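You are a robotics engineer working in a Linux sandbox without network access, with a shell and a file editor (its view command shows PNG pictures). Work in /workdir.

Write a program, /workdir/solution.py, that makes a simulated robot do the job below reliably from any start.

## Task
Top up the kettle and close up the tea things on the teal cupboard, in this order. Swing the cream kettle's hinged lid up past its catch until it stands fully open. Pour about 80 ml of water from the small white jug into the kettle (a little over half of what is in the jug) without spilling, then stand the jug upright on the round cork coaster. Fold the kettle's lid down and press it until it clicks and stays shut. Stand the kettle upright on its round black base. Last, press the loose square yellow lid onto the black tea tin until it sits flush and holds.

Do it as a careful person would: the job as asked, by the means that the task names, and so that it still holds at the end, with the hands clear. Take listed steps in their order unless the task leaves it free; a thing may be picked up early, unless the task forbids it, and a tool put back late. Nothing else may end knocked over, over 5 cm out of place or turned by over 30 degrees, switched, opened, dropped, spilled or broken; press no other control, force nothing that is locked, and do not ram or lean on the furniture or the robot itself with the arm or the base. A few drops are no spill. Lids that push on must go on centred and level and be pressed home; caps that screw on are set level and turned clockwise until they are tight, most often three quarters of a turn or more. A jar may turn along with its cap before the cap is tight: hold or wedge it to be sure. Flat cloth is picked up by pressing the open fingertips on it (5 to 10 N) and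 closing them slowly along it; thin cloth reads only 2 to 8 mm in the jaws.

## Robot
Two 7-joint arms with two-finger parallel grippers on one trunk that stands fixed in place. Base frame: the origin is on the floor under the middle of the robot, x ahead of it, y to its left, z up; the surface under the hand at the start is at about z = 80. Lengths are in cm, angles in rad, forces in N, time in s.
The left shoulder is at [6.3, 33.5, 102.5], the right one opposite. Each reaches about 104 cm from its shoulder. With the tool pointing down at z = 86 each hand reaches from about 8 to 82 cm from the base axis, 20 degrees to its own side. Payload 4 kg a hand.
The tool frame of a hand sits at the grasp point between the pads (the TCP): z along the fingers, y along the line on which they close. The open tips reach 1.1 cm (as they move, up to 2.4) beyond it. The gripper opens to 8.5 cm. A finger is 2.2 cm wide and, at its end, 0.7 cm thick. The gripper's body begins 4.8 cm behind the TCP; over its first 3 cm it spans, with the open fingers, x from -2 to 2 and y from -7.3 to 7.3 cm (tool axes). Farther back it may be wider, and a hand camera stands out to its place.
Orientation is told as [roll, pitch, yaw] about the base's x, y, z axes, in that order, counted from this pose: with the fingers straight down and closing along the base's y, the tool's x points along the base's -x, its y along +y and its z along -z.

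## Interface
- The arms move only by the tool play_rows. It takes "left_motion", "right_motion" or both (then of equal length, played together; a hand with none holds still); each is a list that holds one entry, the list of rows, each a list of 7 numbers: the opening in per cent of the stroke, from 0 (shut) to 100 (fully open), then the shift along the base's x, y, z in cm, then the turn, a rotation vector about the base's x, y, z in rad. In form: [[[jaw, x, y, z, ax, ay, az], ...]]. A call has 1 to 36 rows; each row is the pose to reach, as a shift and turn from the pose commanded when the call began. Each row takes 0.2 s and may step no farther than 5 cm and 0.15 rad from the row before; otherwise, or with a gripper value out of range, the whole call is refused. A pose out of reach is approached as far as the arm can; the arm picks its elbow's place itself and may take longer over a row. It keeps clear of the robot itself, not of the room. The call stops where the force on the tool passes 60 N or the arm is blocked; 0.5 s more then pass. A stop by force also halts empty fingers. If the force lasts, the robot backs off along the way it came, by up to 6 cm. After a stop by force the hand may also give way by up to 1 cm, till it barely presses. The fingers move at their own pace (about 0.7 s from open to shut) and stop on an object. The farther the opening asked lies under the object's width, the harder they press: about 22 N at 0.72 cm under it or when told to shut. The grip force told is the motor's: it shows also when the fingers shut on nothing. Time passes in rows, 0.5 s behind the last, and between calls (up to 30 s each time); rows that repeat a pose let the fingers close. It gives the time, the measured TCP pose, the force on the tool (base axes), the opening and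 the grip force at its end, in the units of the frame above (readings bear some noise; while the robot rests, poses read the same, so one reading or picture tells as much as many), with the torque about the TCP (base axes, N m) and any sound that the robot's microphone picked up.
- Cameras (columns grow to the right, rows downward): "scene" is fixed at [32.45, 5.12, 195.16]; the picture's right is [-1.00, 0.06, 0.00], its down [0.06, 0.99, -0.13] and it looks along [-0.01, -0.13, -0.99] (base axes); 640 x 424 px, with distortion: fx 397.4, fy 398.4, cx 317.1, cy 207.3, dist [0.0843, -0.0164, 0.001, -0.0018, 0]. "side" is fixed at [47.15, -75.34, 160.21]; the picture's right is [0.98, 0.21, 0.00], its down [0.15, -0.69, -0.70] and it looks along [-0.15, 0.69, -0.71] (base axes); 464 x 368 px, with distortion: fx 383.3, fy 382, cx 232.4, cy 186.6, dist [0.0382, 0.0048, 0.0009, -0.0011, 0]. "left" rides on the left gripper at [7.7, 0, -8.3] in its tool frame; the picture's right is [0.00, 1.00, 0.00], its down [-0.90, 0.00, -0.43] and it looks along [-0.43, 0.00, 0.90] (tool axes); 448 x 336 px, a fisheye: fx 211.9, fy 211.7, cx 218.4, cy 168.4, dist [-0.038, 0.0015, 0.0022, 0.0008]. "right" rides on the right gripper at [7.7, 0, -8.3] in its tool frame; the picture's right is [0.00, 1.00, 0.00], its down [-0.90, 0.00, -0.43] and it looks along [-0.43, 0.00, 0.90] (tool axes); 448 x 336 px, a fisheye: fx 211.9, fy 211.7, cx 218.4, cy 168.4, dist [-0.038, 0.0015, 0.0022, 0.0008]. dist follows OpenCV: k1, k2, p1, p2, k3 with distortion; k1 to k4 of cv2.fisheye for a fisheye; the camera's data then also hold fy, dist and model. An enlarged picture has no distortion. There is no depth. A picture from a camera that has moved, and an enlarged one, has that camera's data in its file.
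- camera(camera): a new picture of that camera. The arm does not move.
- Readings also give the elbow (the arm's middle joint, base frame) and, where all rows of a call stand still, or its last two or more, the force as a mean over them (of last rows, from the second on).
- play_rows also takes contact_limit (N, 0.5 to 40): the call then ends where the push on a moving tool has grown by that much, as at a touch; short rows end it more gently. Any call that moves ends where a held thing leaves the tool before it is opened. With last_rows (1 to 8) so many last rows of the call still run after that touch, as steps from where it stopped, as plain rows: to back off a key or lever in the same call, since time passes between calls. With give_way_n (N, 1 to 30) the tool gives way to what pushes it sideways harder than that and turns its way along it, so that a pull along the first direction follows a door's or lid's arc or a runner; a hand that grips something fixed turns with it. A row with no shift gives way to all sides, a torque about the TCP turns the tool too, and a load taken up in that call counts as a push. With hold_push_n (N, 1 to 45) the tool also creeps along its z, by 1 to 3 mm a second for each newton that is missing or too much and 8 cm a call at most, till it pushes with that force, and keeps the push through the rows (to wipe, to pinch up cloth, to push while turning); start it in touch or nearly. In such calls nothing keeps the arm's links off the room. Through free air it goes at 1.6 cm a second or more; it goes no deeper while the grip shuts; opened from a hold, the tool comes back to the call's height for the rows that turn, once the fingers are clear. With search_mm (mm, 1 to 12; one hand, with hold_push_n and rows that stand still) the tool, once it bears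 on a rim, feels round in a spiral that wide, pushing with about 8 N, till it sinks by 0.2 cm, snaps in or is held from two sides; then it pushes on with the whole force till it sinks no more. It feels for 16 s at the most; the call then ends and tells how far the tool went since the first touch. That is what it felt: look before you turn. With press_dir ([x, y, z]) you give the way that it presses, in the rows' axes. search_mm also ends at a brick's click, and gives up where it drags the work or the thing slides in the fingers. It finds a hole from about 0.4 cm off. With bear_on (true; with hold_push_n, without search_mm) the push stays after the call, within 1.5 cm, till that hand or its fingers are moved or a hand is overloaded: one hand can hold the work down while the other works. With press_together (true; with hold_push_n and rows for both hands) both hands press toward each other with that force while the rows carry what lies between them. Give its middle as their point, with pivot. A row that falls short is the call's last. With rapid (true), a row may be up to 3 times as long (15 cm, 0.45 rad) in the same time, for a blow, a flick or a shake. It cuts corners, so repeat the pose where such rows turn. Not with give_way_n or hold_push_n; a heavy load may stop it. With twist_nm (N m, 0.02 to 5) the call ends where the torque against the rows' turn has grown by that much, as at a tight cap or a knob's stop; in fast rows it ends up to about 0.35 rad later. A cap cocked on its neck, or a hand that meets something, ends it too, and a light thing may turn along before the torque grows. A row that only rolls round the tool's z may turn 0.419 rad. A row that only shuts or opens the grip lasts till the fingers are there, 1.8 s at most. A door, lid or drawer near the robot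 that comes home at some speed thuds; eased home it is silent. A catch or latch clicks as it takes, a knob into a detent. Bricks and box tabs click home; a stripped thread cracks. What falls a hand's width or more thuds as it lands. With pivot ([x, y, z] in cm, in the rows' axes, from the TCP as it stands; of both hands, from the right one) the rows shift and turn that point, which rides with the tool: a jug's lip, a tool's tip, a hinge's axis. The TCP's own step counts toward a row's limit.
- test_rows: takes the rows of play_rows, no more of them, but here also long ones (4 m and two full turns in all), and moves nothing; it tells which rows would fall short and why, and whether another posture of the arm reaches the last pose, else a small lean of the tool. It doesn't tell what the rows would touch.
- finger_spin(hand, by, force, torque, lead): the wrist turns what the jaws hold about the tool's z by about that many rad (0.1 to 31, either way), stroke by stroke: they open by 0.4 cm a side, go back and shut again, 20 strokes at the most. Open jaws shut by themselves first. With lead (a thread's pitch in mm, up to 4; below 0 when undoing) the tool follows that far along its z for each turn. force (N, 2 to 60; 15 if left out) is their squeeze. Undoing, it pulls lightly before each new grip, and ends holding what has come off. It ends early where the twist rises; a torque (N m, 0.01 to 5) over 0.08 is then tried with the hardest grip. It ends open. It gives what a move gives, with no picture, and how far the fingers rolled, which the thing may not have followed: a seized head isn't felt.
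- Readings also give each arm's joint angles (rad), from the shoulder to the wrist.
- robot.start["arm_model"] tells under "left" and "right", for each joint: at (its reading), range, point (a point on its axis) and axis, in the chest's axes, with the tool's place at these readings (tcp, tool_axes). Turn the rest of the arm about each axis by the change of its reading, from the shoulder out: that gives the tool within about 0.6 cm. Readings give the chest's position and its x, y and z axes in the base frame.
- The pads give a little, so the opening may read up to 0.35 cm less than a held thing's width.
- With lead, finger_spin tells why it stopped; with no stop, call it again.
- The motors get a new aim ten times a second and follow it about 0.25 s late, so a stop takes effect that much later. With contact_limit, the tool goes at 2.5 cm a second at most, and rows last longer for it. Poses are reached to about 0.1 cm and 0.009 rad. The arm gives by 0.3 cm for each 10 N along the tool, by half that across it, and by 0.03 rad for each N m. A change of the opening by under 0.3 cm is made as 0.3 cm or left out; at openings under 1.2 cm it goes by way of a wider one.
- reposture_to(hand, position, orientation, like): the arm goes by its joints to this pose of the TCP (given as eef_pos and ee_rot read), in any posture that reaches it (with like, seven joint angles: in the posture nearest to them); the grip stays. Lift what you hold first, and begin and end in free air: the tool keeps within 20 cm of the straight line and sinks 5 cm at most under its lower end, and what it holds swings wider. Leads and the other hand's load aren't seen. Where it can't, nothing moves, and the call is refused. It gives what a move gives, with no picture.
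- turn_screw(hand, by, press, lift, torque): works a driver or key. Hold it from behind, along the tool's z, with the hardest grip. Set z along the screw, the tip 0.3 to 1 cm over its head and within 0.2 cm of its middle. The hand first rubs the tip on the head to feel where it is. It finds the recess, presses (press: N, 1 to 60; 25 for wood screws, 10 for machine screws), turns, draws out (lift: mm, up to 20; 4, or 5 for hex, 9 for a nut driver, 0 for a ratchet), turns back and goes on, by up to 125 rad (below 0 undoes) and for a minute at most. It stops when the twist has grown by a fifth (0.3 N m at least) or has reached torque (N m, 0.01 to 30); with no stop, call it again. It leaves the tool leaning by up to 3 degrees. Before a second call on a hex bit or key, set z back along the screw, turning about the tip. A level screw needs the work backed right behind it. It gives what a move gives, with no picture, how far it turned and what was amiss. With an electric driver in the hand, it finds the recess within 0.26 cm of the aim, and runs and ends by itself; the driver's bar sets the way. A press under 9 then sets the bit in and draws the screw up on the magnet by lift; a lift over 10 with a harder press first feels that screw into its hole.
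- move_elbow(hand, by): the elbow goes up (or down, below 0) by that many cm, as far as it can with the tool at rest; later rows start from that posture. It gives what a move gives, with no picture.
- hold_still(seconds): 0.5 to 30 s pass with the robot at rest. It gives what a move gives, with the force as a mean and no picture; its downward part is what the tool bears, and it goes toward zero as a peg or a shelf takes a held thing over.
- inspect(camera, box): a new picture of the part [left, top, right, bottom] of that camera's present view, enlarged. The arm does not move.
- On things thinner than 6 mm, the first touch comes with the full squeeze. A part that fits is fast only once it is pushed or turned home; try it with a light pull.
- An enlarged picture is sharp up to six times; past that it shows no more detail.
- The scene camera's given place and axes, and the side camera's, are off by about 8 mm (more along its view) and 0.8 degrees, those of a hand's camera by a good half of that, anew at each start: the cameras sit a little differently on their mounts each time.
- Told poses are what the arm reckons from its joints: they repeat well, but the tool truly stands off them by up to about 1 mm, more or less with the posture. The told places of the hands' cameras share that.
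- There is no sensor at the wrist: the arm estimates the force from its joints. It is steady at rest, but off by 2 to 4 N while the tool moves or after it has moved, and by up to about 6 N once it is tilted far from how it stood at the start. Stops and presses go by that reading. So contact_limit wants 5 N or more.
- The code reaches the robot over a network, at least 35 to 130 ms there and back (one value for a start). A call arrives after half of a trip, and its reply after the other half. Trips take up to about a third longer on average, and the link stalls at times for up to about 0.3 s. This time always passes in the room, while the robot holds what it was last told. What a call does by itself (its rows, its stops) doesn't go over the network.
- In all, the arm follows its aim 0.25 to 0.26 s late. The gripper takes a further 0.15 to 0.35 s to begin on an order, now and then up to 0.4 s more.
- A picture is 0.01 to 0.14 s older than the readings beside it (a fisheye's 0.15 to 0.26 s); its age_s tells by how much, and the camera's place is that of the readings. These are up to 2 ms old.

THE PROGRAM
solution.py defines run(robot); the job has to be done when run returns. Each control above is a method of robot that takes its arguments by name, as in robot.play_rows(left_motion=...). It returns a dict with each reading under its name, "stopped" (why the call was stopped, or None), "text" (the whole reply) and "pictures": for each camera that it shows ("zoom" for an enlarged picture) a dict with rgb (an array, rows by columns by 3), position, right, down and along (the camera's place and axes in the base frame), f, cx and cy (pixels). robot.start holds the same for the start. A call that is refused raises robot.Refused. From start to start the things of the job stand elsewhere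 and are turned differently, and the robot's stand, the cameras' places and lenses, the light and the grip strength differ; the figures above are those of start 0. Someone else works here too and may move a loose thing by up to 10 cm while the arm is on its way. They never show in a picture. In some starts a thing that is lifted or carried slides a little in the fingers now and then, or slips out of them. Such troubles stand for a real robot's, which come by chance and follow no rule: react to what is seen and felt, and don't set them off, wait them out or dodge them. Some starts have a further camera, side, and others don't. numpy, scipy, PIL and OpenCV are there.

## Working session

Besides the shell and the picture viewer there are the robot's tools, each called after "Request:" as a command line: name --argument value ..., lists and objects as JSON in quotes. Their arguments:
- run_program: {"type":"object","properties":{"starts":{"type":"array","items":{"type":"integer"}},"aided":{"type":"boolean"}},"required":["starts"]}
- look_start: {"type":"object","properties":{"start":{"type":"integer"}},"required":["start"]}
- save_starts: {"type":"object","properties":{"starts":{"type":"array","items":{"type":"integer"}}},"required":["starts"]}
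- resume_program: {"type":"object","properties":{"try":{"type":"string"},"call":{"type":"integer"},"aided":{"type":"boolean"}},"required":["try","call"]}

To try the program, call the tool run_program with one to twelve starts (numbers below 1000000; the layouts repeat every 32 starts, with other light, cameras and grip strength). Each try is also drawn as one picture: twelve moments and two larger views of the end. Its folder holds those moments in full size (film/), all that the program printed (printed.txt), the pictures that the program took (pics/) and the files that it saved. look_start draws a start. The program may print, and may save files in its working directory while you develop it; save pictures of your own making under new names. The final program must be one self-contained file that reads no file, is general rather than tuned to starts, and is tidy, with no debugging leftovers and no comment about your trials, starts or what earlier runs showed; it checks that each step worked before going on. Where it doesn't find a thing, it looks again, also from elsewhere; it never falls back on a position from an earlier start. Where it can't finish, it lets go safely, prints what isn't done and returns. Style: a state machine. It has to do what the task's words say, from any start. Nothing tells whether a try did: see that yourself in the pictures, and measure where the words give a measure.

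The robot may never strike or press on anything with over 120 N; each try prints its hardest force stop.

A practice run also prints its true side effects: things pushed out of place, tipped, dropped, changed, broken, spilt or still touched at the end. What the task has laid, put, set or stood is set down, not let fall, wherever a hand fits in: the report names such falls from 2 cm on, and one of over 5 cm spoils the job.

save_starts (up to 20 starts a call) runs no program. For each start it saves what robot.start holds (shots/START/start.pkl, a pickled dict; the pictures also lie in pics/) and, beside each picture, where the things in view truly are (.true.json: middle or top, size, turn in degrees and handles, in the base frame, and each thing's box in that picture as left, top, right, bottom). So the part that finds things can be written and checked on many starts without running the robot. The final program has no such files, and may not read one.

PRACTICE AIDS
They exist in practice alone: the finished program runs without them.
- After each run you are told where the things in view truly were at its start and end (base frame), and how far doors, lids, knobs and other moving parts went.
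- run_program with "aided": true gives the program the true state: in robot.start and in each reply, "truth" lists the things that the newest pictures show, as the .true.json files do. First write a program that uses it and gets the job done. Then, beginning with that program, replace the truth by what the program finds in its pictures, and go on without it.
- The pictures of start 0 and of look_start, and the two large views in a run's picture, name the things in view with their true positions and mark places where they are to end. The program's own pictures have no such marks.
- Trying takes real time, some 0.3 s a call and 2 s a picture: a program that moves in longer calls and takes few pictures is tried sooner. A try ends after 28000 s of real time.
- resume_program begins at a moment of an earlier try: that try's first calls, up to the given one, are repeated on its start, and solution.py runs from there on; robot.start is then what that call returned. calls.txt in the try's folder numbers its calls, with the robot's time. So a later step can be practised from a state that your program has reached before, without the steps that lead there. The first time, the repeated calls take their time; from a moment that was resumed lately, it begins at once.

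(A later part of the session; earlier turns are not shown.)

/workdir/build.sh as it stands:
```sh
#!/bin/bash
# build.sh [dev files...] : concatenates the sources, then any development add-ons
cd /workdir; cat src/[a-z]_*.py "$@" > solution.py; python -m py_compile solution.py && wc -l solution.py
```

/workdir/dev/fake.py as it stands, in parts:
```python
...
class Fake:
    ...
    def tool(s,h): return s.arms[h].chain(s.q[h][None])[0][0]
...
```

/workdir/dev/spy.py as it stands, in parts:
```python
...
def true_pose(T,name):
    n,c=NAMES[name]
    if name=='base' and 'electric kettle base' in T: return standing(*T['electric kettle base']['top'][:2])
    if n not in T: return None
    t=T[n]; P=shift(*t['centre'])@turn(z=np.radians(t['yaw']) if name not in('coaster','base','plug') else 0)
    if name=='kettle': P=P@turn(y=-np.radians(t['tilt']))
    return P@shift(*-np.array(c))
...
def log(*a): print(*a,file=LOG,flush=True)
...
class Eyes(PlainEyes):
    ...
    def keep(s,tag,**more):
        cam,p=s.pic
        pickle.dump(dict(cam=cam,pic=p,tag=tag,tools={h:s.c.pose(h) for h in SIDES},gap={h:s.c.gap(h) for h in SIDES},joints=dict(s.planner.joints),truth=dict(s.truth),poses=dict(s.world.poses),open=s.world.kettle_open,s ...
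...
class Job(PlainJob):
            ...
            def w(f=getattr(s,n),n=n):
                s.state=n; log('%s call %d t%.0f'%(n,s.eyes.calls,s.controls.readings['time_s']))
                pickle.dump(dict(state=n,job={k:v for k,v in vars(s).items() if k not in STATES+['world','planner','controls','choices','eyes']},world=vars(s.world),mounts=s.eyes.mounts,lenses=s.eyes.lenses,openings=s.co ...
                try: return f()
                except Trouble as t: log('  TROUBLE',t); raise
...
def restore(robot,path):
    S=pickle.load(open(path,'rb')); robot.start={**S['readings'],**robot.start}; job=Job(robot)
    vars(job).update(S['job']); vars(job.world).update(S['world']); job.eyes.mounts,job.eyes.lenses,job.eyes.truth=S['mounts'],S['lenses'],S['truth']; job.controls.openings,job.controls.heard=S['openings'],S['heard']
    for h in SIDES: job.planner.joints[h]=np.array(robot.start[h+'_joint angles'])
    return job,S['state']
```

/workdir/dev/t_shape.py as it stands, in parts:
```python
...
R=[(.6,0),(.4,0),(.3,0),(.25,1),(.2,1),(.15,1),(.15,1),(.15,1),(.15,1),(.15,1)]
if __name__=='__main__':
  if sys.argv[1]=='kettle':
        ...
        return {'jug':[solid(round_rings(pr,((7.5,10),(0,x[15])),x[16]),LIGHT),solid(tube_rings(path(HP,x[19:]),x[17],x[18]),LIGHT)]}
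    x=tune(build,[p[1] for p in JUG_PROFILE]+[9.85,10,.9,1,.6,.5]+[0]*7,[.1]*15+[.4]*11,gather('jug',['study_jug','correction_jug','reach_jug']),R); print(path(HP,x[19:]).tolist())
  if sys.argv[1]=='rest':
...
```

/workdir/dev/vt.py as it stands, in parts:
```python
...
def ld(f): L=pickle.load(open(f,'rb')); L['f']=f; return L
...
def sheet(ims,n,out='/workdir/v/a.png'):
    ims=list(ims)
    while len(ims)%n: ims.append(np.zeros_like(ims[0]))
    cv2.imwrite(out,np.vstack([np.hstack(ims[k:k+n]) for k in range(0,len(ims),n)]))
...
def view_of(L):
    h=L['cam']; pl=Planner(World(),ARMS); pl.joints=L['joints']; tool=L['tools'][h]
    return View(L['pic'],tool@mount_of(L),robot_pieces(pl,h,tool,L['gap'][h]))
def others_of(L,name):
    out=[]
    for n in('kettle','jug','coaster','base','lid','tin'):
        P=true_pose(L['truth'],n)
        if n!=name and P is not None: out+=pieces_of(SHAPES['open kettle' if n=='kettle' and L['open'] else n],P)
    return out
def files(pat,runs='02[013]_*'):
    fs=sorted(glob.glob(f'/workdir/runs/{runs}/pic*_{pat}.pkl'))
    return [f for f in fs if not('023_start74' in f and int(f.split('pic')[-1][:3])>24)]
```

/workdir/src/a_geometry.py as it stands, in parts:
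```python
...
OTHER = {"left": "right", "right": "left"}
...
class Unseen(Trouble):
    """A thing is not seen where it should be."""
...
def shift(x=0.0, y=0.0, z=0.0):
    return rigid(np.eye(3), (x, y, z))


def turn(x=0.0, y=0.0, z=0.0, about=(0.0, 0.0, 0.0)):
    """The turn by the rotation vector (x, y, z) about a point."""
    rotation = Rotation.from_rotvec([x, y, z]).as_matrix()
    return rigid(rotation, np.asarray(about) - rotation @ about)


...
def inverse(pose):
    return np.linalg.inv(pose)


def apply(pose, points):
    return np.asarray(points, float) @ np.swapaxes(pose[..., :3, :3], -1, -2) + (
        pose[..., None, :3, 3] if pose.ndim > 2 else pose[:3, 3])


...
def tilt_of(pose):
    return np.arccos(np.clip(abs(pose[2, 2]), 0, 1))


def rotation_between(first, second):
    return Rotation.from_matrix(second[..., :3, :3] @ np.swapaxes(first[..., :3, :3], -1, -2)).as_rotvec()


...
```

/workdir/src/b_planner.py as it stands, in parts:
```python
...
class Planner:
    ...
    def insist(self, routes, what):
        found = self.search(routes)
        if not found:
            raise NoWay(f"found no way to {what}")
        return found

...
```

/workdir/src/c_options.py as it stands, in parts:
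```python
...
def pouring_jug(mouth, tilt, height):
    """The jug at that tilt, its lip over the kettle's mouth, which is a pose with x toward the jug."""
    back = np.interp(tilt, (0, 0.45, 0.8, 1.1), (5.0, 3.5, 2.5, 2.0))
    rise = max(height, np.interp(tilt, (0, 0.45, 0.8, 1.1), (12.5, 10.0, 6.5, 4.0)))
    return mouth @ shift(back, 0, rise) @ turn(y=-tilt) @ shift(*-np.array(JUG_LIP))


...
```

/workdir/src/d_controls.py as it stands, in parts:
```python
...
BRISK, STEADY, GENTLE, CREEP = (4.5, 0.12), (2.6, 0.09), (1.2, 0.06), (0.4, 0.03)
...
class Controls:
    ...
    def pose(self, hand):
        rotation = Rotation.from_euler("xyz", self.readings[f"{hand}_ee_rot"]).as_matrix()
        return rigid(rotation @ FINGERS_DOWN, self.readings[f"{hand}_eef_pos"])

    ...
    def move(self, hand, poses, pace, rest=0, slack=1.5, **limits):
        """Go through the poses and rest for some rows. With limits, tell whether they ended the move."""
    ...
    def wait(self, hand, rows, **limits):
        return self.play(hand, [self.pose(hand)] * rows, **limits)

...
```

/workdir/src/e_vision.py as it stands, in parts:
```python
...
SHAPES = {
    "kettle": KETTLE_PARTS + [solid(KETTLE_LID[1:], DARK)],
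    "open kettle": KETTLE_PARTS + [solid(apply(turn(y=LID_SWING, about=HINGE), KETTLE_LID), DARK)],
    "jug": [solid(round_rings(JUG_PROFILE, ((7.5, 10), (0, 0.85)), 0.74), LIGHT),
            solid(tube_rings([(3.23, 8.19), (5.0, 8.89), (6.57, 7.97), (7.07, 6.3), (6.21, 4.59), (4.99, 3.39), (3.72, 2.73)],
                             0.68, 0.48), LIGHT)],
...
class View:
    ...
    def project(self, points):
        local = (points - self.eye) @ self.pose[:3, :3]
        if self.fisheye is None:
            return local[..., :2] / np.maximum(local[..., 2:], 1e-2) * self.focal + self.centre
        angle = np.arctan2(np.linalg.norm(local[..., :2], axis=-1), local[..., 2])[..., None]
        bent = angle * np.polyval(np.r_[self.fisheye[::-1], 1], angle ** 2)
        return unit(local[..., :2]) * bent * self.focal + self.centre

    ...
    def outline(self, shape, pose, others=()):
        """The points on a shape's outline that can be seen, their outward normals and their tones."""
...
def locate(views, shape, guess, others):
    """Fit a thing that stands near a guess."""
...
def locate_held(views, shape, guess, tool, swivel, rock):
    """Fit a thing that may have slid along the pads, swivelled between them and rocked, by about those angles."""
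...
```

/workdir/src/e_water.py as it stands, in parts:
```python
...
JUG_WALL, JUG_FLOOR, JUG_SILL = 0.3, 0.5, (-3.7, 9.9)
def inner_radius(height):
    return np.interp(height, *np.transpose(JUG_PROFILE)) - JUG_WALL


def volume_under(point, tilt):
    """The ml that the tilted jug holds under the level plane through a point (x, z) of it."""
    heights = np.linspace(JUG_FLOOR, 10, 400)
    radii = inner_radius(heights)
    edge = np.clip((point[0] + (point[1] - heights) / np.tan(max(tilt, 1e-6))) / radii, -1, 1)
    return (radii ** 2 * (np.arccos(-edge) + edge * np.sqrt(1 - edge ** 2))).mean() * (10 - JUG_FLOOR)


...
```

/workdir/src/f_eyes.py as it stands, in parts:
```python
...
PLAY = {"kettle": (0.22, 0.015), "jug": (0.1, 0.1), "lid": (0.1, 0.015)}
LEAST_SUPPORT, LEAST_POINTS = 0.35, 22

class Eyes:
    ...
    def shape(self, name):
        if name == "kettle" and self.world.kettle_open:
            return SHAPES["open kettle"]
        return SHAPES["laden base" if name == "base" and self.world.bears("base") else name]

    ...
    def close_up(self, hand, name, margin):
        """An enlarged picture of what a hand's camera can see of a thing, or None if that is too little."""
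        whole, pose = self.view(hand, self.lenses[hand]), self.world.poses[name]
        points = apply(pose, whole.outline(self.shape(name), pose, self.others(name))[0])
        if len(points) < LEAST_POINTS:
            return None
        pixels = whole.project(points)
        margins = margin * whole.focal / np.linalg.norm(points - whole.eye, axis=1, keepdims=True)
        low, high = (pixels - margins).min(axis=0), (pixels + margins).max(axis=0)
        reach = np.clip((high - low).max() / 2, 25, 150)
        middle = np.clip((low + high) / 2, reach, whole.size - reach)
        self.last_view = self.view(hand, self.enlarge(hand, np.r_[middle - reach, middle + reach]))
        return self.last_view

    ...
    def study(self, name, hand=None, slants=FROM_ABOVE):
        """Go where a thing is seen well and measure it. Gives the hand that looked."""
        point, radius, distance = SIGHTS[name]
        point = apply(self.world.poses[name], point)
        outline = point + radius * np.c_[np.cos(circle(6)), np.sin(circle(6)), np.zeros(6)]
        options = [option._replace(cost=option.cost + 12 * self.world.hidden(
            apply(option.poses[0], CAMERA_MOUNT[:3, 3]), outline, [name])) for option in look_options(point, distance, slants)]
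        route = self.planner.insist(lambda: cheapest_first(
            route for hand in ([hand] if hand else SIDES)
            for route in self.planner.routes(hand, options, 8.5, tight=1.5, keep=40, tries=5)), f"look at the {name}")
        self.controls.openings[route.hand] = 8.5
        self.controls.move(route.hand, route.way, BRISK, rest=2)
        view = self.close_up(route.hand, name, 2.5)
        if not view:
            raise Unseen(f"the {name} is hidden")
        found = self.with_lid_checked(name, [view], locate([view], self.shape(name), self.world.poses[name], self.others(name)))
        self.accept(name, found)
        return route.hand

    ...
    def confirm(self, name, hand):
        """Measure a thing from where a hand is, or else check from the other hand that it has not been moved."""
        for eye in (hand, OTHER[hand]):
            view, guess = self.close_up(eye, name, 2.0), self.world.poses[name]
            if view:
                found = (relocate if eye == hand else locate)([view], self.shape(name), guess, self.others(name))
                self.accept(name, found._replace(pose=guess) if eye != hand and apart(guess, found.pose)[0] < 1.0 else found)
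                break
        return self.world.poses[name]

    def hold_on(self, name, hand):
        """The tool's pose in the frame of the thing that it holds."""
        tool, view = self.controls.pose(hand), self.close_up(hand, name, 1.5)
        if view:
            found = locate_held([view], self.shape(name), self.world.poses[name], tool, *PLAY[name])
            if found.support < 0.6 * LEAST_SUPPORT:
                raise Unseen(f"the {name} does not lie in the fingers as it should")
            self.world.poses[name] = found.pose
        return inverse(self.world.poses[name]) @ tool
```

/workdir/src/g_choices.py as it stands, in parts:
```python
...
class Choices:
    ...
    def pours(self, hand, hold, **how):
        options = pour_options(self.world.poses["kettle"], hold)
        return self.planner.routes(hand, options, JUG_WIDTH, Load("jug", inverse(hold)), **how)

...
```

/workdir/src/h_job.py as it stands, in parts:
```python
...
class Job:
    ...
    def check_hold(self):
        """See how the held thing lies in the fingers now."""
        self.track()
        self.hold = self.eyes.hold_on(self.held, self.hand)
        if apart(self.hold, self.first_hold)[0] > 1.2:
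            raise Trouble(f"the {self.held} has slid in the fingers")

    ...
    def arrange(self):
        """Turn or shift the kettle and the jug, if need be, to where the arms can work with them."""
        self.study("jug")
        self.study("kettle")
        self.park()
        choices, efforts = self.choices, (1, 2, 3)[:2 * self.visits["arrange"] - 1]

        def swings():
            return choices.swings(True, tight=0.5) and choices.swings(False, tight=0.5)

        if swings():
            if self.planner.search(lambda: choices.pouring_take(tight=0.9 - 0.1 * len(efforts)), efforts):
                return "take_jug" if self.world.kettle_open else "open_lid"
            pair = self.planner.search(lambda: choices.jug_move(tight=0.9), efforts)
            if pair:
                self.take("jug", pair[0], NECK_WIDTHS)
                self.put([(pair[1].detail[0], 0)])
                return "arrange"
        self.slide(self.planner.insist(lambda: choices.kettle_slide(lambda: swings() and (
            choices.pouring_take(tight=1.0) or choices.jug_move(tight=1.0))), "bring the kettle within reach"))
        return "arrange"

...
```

View /workdir/v/a.png

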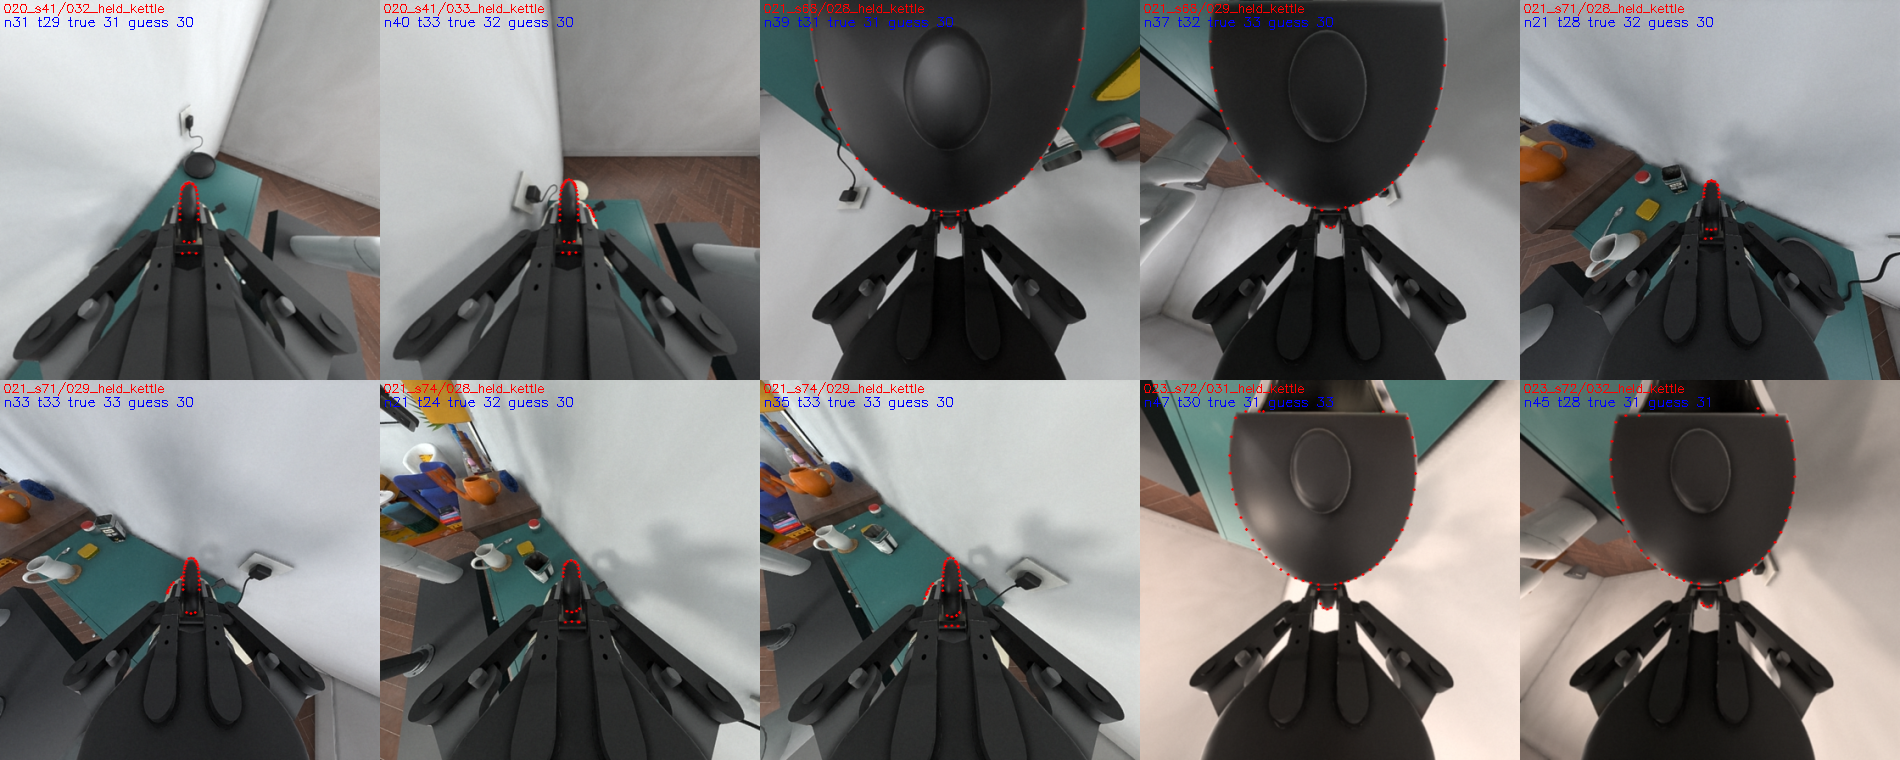

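```bash
cd /workdir; export OMP_NUM_THREADS=1; python - <<'E'
s=open('/workdir/src/f_eyes.py').read()
old=s[s.index('    def hold_on'):]
new='''    def hold_on(self, name, hand):
        """The tool's pose in the frame of the thing that it holds. The other hand sees best how the kettle hangs."""
        poses, tool, (swivel, rock) = self.world.poses, self.controls.pose(hand), PLAY[name]
        far = name == "kettle" and self.close_up(OTHER[hand], name, 3.0)
        if far:
            found = locate_held([far], self.shape(name), poses[name], tool, swivel, rock)
            if found.support > LEAST_SUPPORT:
                poses[name], swivel = turn(*rotation_between(poses[name], found.pose), about=tool[:3, 3]) @ poses[name], 0.02
        view = self.close_up(hand, name, 0.5)
        if view:
            found = locate_held([view], self.shape(name), poses[name], tool, swivel, rock)
            if found.support < LEAST_SUPPORT:
                raise Unseen(f"the {name} does not lie in the fingers as it should")
            poses[name] = found.pose
        return inverse(poses[name]) @ tool


'''
s=s.replace(old,new).replace("LEAST_SUPPORT, LEAST_POINTS = 0.35, 22","LEAST_SUPPORT, LEAST_POINTS = 0.35, 16")
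open('/workdir/src/f_eyes.py','w').write(s)
E
cat > dev/x1.py <<'E'
exec(open('/workdir/dev/vt.py').read())
lens=ld(files('survey','026_start76')[0])['pic']
for f in files('held_jug','026_start76')[2:]+files('study_jug','026_start76')[:1]:
    L=ld(f); z=view_of(L); L2=dict(L,pic=lens); w=view_of(L2); P=L['guess']; pts=apply(P,w.outline(SHAPES['jug'],P)[0]); px=w.project(pts); pz=z.project(pts)
    print(px.min(0),px.max(0),'zoom',pz.min(0),pz.max(0),'f',L['pic']['f'],L['pic']['rgb'].shape,[k for k in L['pic']])
E
python dev/x1.py; ls runs/026_start66/state*; sed -n 84,96p runs/026_start66/calls.txt
```

```text
[133.16 139.8 ] [350.08 270.54] zoom [ 70.78 113.89] [243.5  212.93] f 146.5 (448, 448, 3) ['position', 'right', 'down', 'along', 'f', 'cx', 'cy', 'age_s', 'rgb']
[132.85 138.66] [349.93 269.97] zoom [ 72.   114.37] [243.85 213.25] f 145.9 (448, 448, 3) ['position', 'right', 'down', 'along', 'f', 'cx', 'cy', 'age_s', 'rgb']
[137.22 142.03] [347.2  270.03] zoom [ 93.63 118.34] [317.59 249.25] f 197.7 (448, 448, 3) ['position', 'right', 'down', 'along', 'f', 'cx', 'cy', 'age_s', 'rgb']
[138.41 144.24] [345.92 270.83] zoom [ 94.47 116.87] [319.95 249.31] f 201.7 (448, 448, 3) ['position', 'right', 'down', 'along', 'f', 'cx', 'cy', 'age_s', 'rgb']
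[175.82  39.2 ] [273.61 109.09] zoom [108.55 189.31] [329.82 371.9 ] f 432.2 (448, 448, 3) ['position', 'right', 'down', 'along', 'f', 'cx', 'cy', 'age_s', 'rgb']
runs/026_start66/state000.pkl
runs/026_start66/state022.pkl
runs/026_start66/state037.pkl
runs/026_start66/state056.pkl
runs/026_start66/state063.pkl
runs/026_start66/state078.pkl
runs/026_start66/state086.pkl
runs/026_start66/state094.pkl
runs/026_start66/state101.pkl
runs/026_start66/state106.pkl
runs/026_start66/state117.pkl
runs/026_start66/state135.pkl
runs/026_start66/state141.pkl
runs/026_start66/state165.pkl
84 218.8 s play_rows
85 220.8 s play_rows
86 220.9 s inspect
87 225.8 s play_rows
88 225.9 s inspect
89 226.1 s inspect
90 230.0 s play_rows
91 237.7 s play_rows
92 241.1 s play_rows
93 247.5 s play_rows
94 247.6 s inspect
95 254.0 s play_rows
96 254.1 s inspect
```

```bash
cd /workdir; export OMP_NUM_THREADS=1; python - <<'E'
s=open('/workdir/src/f_eyes.py').read()
s=s.replace("reach = np.clip((high - low).max() / 2, 25, 150)","reach = np.clip((high - low) / 2, 25, 125)")
s=s.replace('view = self.close_up(route.hand, name, 2.5)','view = self.close_up(route.hand, name, 1.5)').replace("self.close_up(eye, name, 2.0)","self.close_up(eye, name, 1.5)").replace("view = self.close_up(hand, name, 0.5)","view = self.close_up(hand, name, 0.3)")
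open('/workdir/src/f_eyes.py','w').write(s)
E
cat > dev/r_pour.py <<'E'
def run(robot):
    job,state=restore(robot,'/workdir/runs/026_start66/state086.pkl'); c=job.controls; h=job.hand; job.state='cal'
    route=job.planner.insist(lambda: job.choices.pours(h,job.hold,tight=.3,tries=16),'x'); c.move(h,route.way,STEADY,rest=3); mouth,height=route.detail
    def look(tag):
        job.check_hold(); job.eyes.keep('cal_'+tag,guess=job.world.poses['jug'],hold=job.hold)
    def swing(m,a,b,pace,rest): c.move(h,[pouring_jug(m,t,height)@job.hold for t in np.linspace(np.radians(a),np.radians(b),12)],pace,rest)
    look('0')
    for T,rest in PLAN:
        if T<0: mouth=shift(-14,6,-8)@mouth; c.move(h,[pouring_jug(mouth,0,height)@job.hold],GENTLE,3); continue
        swing(mouth,0,T-12,GENTLE,0); swing(mouth,T-12,T,(.5,.015),10)
        for _ in range(rest): c.wait(h,25)
        swing(mouth,T,0,GENTLE,12); look('%d_%d'%(T,rest))
E
echo "PLAN=[(-1,0),(55,0),(60,0),(65,0),(65,2),(68,0),(71,0),(74,0),(77,0),(80,0),(85,0),(90,0),(100,0),(115,1)]" > dev/r_plan.py; ./build.sh dev/spy.py dev/r_pour.py dev/r_plan.py
```

```text
1716 solution.py
```

Request:
resume_program --try "026_start66" --call 86 --aided true

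```text
start 66: the program ran to its end; ended at 520 s after 65 calls; force stops 0; side effects: spilled 140 ml or g; milk jug is still touched; something was spilt; picture: runs/027_start66/film.png
truly, at the start (base frame, cm): kettle lid middle [56.5, -12.5, 99.9], turned to -0.0 degrees (shut 0.0, open 82.0); milk jug middle [32.0, 1.9, 85.0], turned -91.0 degrees; kettle middle [53.7, -12.4, 89.8], turned 178.0 degrees; coaster middle [33.2, 25.4, 80.3], turned -39.0 degrees; electric kettle base top [57.4, -42.9, 81.7], turned -2.0 degrees; tea tin middle [52.8, 5.6, 85.6], turned -106.0 degrees
truly, at the end (base frame, cm): kettle lid middle [52.5, -17.3, 105.6], turned to 82.0 degrees (shut 0.0, open 82.0); milk jug middle [28.1, -6.4, 99.2], turned -166.0 degrees; kettle middle [52.5, -15.1, 89.8], turned -91.0 degrees; coaster middle [33.2, 25.4, 80.3], turned -39.0 degrees; electric kettle base top [57.4, -42.9, 81.7], turned -2.0 degrees; tea tin middle [52.8, 5.6, 85.6], turned -106.0 degrees; kettle switch middle [42.8, -17.4, 82.2], turned to 0.0 degrees (shut 0.0, open 14.0); kettle plug middle [66.8, -46.0, 98.0], turned -90.0 degrees; kettle base middle [57.4, -42.9, 81.1], turned -92.0 degrees; lid middle [46.0, 27.0, 80.9], turned 0.0 degrees; kettle cord middle [66.9, -48.5, 84.5]
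truly, parts that move: kettle lid turns from 0 (shut) to 82 (open) degrees: -0 at the start, -0 to 82 on the way, 82 at the end; dial turns from 0 (shut) to 355 (open) degrees: 0 at the start, 0 to 0 on the way, 0 at the end; kettle switch turns from 0 (shut) to 14 (open) degrees: -0 at the start, -0 to -0 on the way, 0 at the end
```

```bash
cd /workdir; export OMP_NUM_THREADS=1; cat > dev/x2.py <<'E'
exec(open('/workdir/dev/vt.py').read())
def unwrap(L,P=None):
    v=view_of(L); P=L['guess'] if P is None else P
    e=apply(inverse(P),v.eye); far=np.arctan2(-e[1],-e[0]); hs=np.arange(7,0,-.025)[:,None]; az=far+np.linspace(-2,2,260)[None]
    r=inner_radius(hs); pts=np.stack([r*np.cos(az),r*np.sin(az),hs+0*az],-1)
    im=cv2.remap(np.ascontiguousarray(L['pic']['rgb'][...,::-1]),v.project(apply(P,pts)).astype(np.float32),None,cv2.INTER_CUBIC)
    im=cv2.normalize(np.log(im+12.),None,0,255,cv2.NORM_MINMAX).astype(np.uint8)
    for z in range(1,7): y=int((7-z)/.025); cv2.line(im,(0,y),(12,y),(0,0,255)); cv2.line(im,(125,y),(135,y),(0,0,255)); cv2.putText(im,str(z),(14,y+4),0,.35,(0,0,255))
    cv2.putText(im,L['f'].split('pic')[1][:-4]+' s%.2f t%.1f'%(np.arctan2(np.hypot(*e[:2]),e[2]-4),np.degrees(tilt_of(P))),(3,12),0,.45,(0,0,255),1); return im
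if __name__=='__main__': sheet([unwrap(ld(f)) for f in files('cal_*',sys.argv[1])],7)
E
python dev/x2.py 027_start66; cut -c1-140 runs/027_start66/log.txt | tail -5
```

```text
   018 l held_jug (30.0 -6.1 94.2 y-166 t0) moved 0.0/0 gap 7.13 err [ 0.14 -0.15  0.04] y-1 true tilt 0
   020 l held_jug (29.9 -6.1 94.2 y-166 t0) moved 0.0/0 gap 7.13 err [ 0.05 -0.12 -0.01] y-0 true tilt 1
   022 l held_jug (29.9 -6.1 94.2 y-166 t0) moved 0.0/0 gap 7.13 err [ 0.05 -0.14 -0.02] y-0 true tilt 1
   024 l held_jug (30.0 -6.1 94.2 y-165 t0) moved 0.0/0 gap 7.13 err [ 0.11 -0.17  0.05] y-0 true tilt 0
   026 l held_jug (29.9 -6.1 94.2 y-166 t0) moved 0.0/0 gap 7.13 err [ 0.09 -0.13 -0.01] y0 true tilt 1
```

View /workdir/v/a.png

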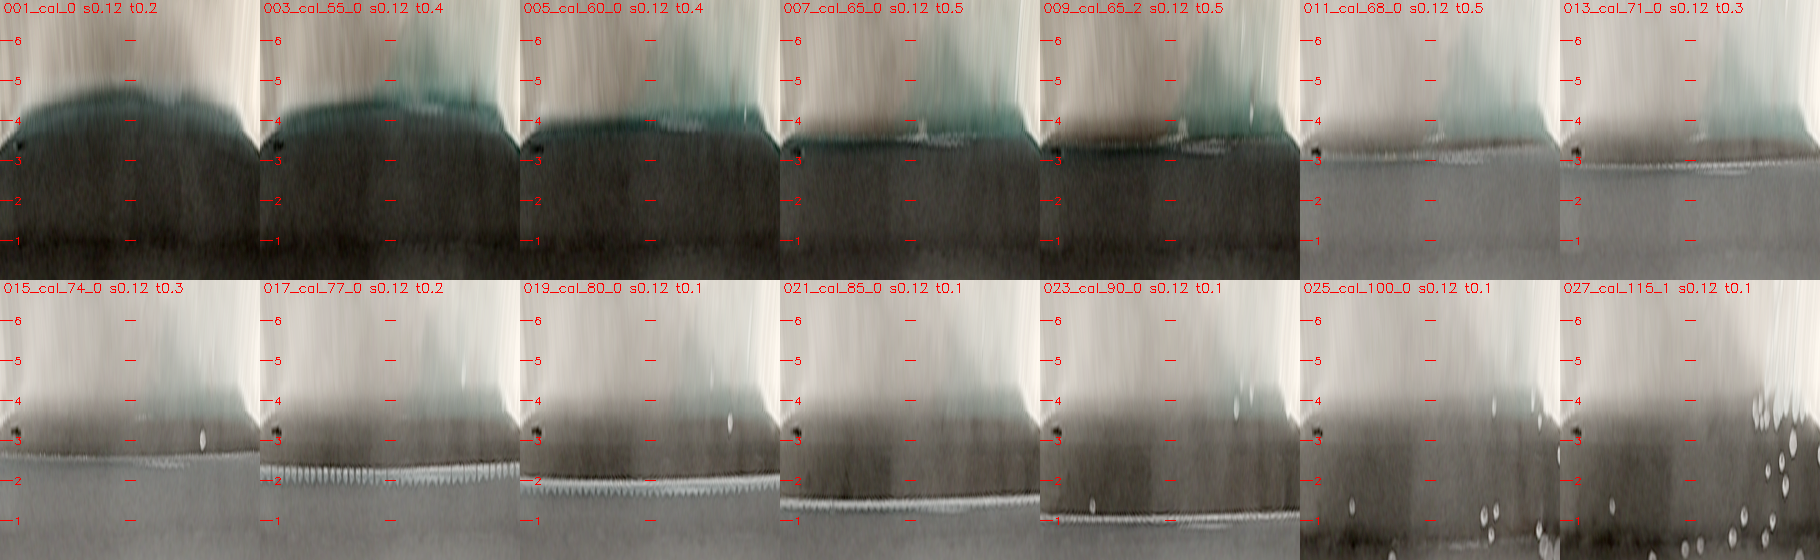

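```bash
cd /workdir; echo "PLAN=[(72,0),(-1,0),(120,1)]" > dev/r_plan.py; ./build.sh dev/spy.py dev/r_pour.py dev/r_plan.py
```

```text
1716 solution.py
```

Request:
resume_program --try "026_start66" --call 86

```text
start 66: the program ran to its end; ended at 286 s after 14 calls; force stops 0; side effects: spilled 54 ml or g; milk jug is still touched; something was spilt; picture: runs/028_start66/film.png
truly, at the start (base frame, cm): kettle lid middle [56.5, -12.5, 99.9], turned to -0.0 degrees (shut 0.0, open 82.0); milk jug middle [32.0, 1.9, 85.0], turned -91.0 degrees; kettle middle [53.7, -12.4, 89.8], turned 178.0 degrees; coaster middle [33.2, 25.4, 80.3], turned -39.0 degrees; electric kettle base top [57.4, -42.9, 81.7], turned -2.0 degrees; tea tin middle [52.8, 5.6, 85.6], turned -106.0 degrees
truly, at the end (base frame, cm): kettle lid middle [52.5, -17.3, 105.6], turned to 81.9 degrees (shut 0.0, open 82.0); milk jug middle [28.1, -6.4, 99.1], turned -166.0 degrees; kettle middle [52.5, -15.1, 89.8], turned -91.0 degrees; coaster middle [33.2, 25.4, 80.3], turned -39.0 degrees; electric kettle base top [57.4, -42.9, 81.7], turned -2.0 degrees; tea tin middle [52.8, 5.6, 85.6], turned -106.0 degrees; kettle switch middle [42.8, -17.4, 82.2], turned to 0.0 degrees (shut 0.0, open 14.0); kettle plug middle [66.8, -46.0, 98.0], turned -90.0 degrees; kettle base middle [57.4, -42.9, 81.1], turned -92.0 degrees; lid middle [46.0, 27.0, 80.9], turned 0.0 degrees; kettle cord middle [66.9, -48.5, 84.5]
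truly, parts that move: kettle lid turns from 0 (shut) to 82 (open) degrees: -0 at the start, -0 to 82 on the way, 81.9 at the end; kettle switch turns from 0 (shut) to 14 (open) degrees: 0 at the start, 0 to 0 on the way, 0 at the end; dial turns from 0 (shut) to 355 (open) degrees: 0 at the start, 0 to 0 on the way, 0 at the end
```

```bash
cd /workdir; echo "PLAN=[(63,0),(-1,0),(120,1)]" > dev/r_plan.py; ./build.sh dev/spy.py dev/r_pour.py dev/r_plan.py
```

```text
1716 solution.py
```

Request:
resume_program --try "026_start66" --call 86

```text
start 66: the program ran to its end; ended at 281 s after 13 calls; force stops 0; side effects: spilled 97 ml or g; milk jug is still touched; something was spilt; picture: runs/029_start66/film.png
truly, at the start (base frame, cm): kettle lid middle [56.5, -12.5, 99.9], turned to -0.0 degrees (shut 0.0, open 82.0); milk jug middle [32.0, 1.9, 85.0], turned -91.0 degrees; kettle middle [53.7, -12.4, 89.8], turned 178.0 degrees; coaster middle [33.2, 25.4, 80.3], turned -39.0 degrees; electric kettle base top [57.4, -42.9, 81.7], turned -2.0 degrees; tea tin middle [52.8, 5.6, 85.6], turned -106.0 degrees
truly, at the end (base frame, cm): kettle lid middle [52.5, -17.3, 105.6], turned to 81.9 degrees (shut 0.0, open 82.0); milk jug middle [28.1, -6.5, 99.2], turned -165.0 degrees; kettle middle [52.5, -15.1, 89.8], turned -91.0 degrees; coaster middle [33.2, 25.4, 80.3], turned -39.0 degrees; electric kettle base top [57.4, -42.9, 81.7], turned -2.0 degrees; tea tin middle [52.8, 5.6, 85.6], turned -106.0 degrees; kettle switch middle [42.8, -17.4, 82.2], turned to 0.0 degrees (shut 0.0, open 14.0); kettle plug middle [66.8, -46.0, 98.0], turned -90.0 degrees; kettle base middle [57.4, -42.9, 81.1], turned -92.0 degrees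; lid middle [46.0, 27.0, 80.9], turned 0.0 degrees; kettle cord middle [66.9, -48.5, 84.5]
truly, parts that move: kettle lid turns from 0 (shut) to 82 (open) degrees: -0 at the start, -0 to 82 on the way, 81.9 at the end; kettle switch turns from 0 (shut) to 14 (open) degrees: 0 at the start, 0 to 0 on the way, 0 at the end; dial turns from 0 (shut) to 355 (open) degrees: 0 at the start, 0 to 0 on the way, 0 at the end
```

```bash
cd /workdir; export OMP_NUM_THREADS=1; cat > dev/x3.py <<'E'
exec(open('/workdir/dev/x2.py').read().split("if __name__")[0])
for sill in((-3.7,9.9),(-3.3,9.9),(-3.2,10),(-3.0,9.9)):
  for JUG_WALL in(.3,.38): print(sill,JUG_WALL,[round(volume_under(sill,np.radians(t))) for t in(55,63,72,80)],[round(volume_under((0,h),0)) for h in(2.75,3.8,5.15)])
ims=[unwrap(ld(files('cal_[67]*',r)[0])) for r in('028_start66','029_start66')]
for f in files('correction_jug','02[36]_*'):
    L=ld(f)
    if L['state']!='take_jug': continue
    P=locate([view_of(L)],SHAPES['jug'],true_pose(L['truth'],'jug'),others_of(L,'jug')).pose; im=unwrap(L,P); cv2.putText(im,f[14:25],(3,270),0,.45,(0,0,255),1); ims.append(im)
sheet(ims,7)
E
python dev/x3.py
```

```text
(-3.7, 9.9) 0.3 [124, 79, 37, 10] [62, 100, 148]
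(-3.7, 9.9) 0.38 [118, 75, 34, 8] [58, 95, 141]
(-3.3, 9.9) 0.3 [140, 96, 51, 20] [62, 100, 148]
(-3.3, 9.9) 0.38 [133, 91, 47, 17] [58, 95, 141]
(-3.2, 10) 0.3 [146, 103, 56, 23] [62, 100, 148]
(-3.2, 10) 0.38 [139, 97, 52, 20] [58, 95, 141]
(-3.0, 9.9) 0.3 [152, 110, 63, 29] [62, 100, 148]
(-3.0, 9.9) 0.38 [144, 104, 59, 26] [58, 95, 141]
```

View /workdir/v/a.png

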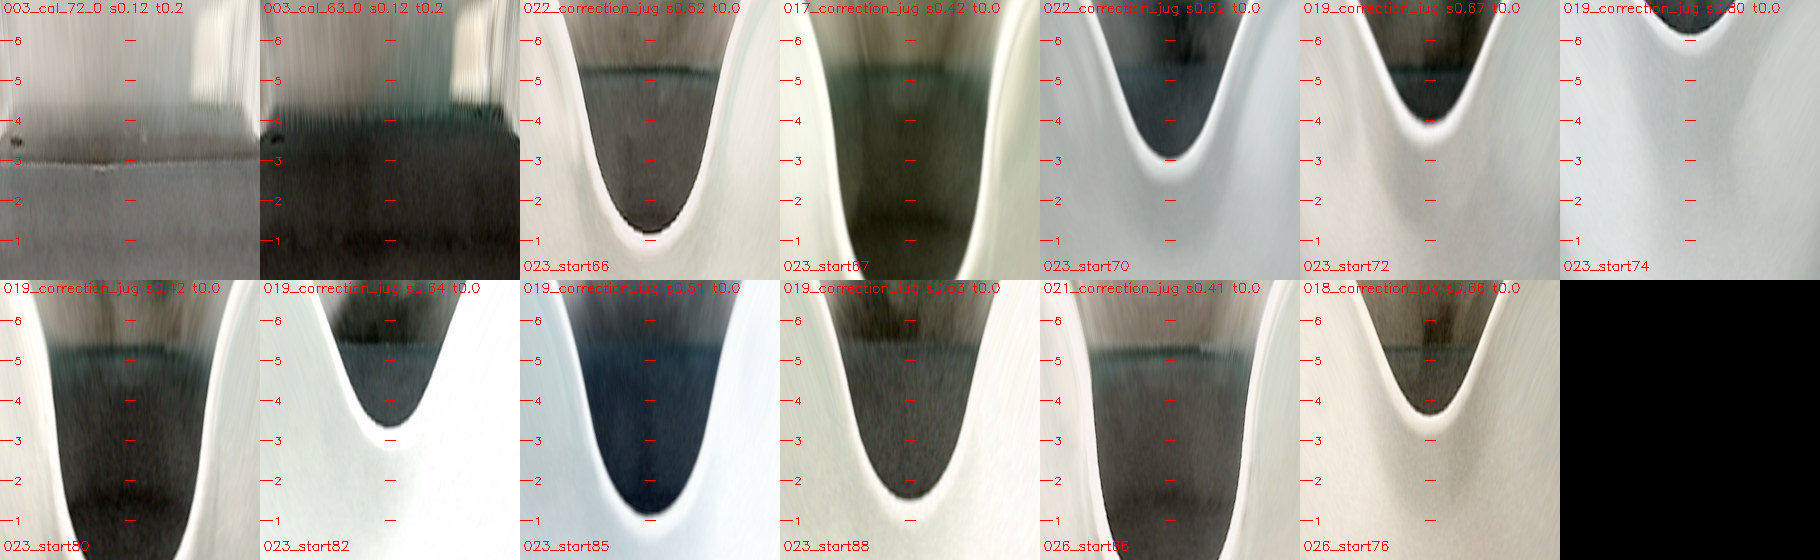

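```bash
cd /workdir; ls; wc -l src/*; cat build.sh; cat src/a_geometry.py src/e_water.py
```

```text
__pycache__
build.sh
dev
grid.py
last.sh
mont.py
pics
runs
shots
solution.py
src
start0
t.py
tab.py
v
  121 src/a_geometry.py
  263 src/b_planner.py
  125 src/c_options.py
   98 src/d_controls.py
  324 src/e_vision.py
   22 src/e_water.py
  183 src/f_eyes.py
  166 src/g_choices.py
  340 src/h_job.py
 1642 total
#!/bin/bash
# build.sh [dev files...] : concatenates the sources, then any development add-ons
cd /workdir; cat src/[a-z]_*.py "$@" > solution.py; python -m py_compile solution.py && wc -l solution.py
"""Top up the kettle and close up the tea things.

Lengths are in cm and angles in rad. A pose is a 4 x 4 matrix in the robot's base frame. A thing's own
frame stands in the middle of its foot, with z up and x toward its handle.
"""
import re
from collections import Counter, namedtuple
from contextlib import contextmanager
from itertools import islice, product

import cv2
import numpy as np
from scipy.interpolate import CubicSpline
from scipy.ndimage import gaussian_filter1d
from scipy.spatial.transform import Rotation

TABLE, CUPBOARD_DEPTH = 80.0, 43.8
SIDES = {"left": 1, "right": -1}
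OTHER = {"left": "right", "right": "left"}
FINGERS_DOWN = np.diag([-1.0, 1.0, -1.0])


class Trouble(Exception):
    """A step did not work out."""


class NoWay(Trouble):
    """The arms cannot do a step as things stand."""


class Unseen(Trouble):
    """A thing is not seen where it should be."""


# ----------------------------------------------------------------------------- geometry

def rigid(rotation, position):
    pose = np.eye(4)
    pose[:3, :3], pose[:3, 3] = rotation, position
    return pose


def shift(x=0.0, y=0.0, z=0.0):
    return rigid(np.eye(3), (x, y, z))


def turn(x=0.0, y=0.0, z=0.0, about=(0.0, 0.0, 0.0)):
    """The turn by the rotation vector (x, y, z) about a point."""
    rotation = Rotation.from_rotvec([x, y, z]).as_matrix()
    return rigid(rotation, np.asarray(about) - rotation @ about)


def standing(x, y, yaw=0.0, z=TABLE):
    return shift(x, y, z) @ turn(z=yaw)


def inverse(pose):
    return np.linalg.inv(pose)


def apply(pose, points):
    return np.asarray(points, float) @ np.swapaxes(pose[..., :3, :3], -1, -2) + (
        pose[..., None, :3, 3] if pose.ndim > 2 else pose[:3, 3])


def unit(vectors):
    return vectors / (np.linalg.norm(vectors, axis=-1, keepdims=True) + 1e-12)


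def circle(count):
    return np.arange(count) * 2 * np.pi / count


def yaw_of(pose):
    return np.arctan2(pose[1, 0], pose[0, 0])


def tilt_of(pose):
    return np.arccos(np.clip(abs(pose[2, 2]), 0, 1))


def rotation_between(first, second):
    return Rotation.from_matrix(second[..., :3, :3] @ np.swapaxes(first[..., :3, :3], -1, -2)).as_rotvec()


def apart(first, second):
    """Distance and angle between two poses."""
    return (np.linalg.norm(first[..., :3, 3] - second[..., :3, 3], axis=-1),
            np.linalg.norm(rotation_between(first, second), axis=-1))


def blend(first, second, part):
    """The pose that lies that part of the way from the first to the second."""
    return rigid(turn(*part * rotation_between(first, second))[:3, :3] @ first[:3, :3],
                 first[:3, 3] + part * (second[:3, 3] - first[:3, 3]))


def tool_at(point, camera_side, lean=(0.0, 0.0), beyond=0.0):
    """The tool with its camera toward an azimuth, its wrist tipped along x and y, and point beyond its TCP."""
    upright = turn(z=camera_side + np.pi) @ rigid(FINGERS_DOWN, 0)
    return shift(*point) @ turn(-lean[1], lean[0]) @ upright @ shift(z=-beyond)


def steps_along(poses, length, angle, eased=False):
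    """The poses after the first on the way through all of them, at most a length and an angle apart."""
    poses = np.asarray(poses)
    turns = rotation_between(poses[:-1], poses[1:])
    moves = np.diff(poses[:, :3, 3], axis=0)
    spans = np.maximum(np.linalg.norm(moves, axis=1) / length, np.linalg.norm(turns, axis=1) / angle) + 1e-9
    pace = np.ones(max(1, int(np.ceil(spans.sum()))))
    if eased:
        pace = np.r_[0.3, 0.7, pace[2:], 0.7, 0.3]
    where = np.interp(np.cumsum(pace) / pace.sum() * spans.sum(), np.r_[0, np.cumsum(spans)], np.arange(len(poses)))
    index = np.minimum(where.astype(int), len(spans) - 1)
    part = (where - index)[:, None]
    steps = poses[index]
    steps[:, :3, :3] = Rotation.from_rotvec(turns[index] * part).as_matrix() @ steps[:, :3, :3]
    steps[:, :3, 3] += moves[index] * part
    return steps


# ----------------------------------------------------------------------------- the water in the jug

JUG_WALL, JUG_FLOOR, JUG_SILL = 0.3, 0.5, (-3.7, 9.9)


def inner_radius(height):
    return np.interp(height, *np.transpose(JUG_PROFILE)) - JUG_WALL


def volume_under(point, tilt):
    """The ml that the tilted jug holds under the level plane through a point (x, z) of it."""
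    heights = np.linspace(JUG_FLOOR, 10, 400)
    radii = inner_radius(heights)
    edge = np.clip((point[0] + (point[1] - heights) / np.tan(max(tilt, 1e-6))) / radii, -1, 1)
    return (radii ** 2 * (np.arccos(-edge) + edge * np.sqrt(1 - edge ** 2))).mean() * (10 - JUG_FLOOR)


def tilt_that_keeps(volume):
    tilts = np.linspace(np.pi / 2, 0.5, 60)
    return np.interp(volume, [volume_under(JUG_SILL, tilt) for tilt in tilts], tilts)
```

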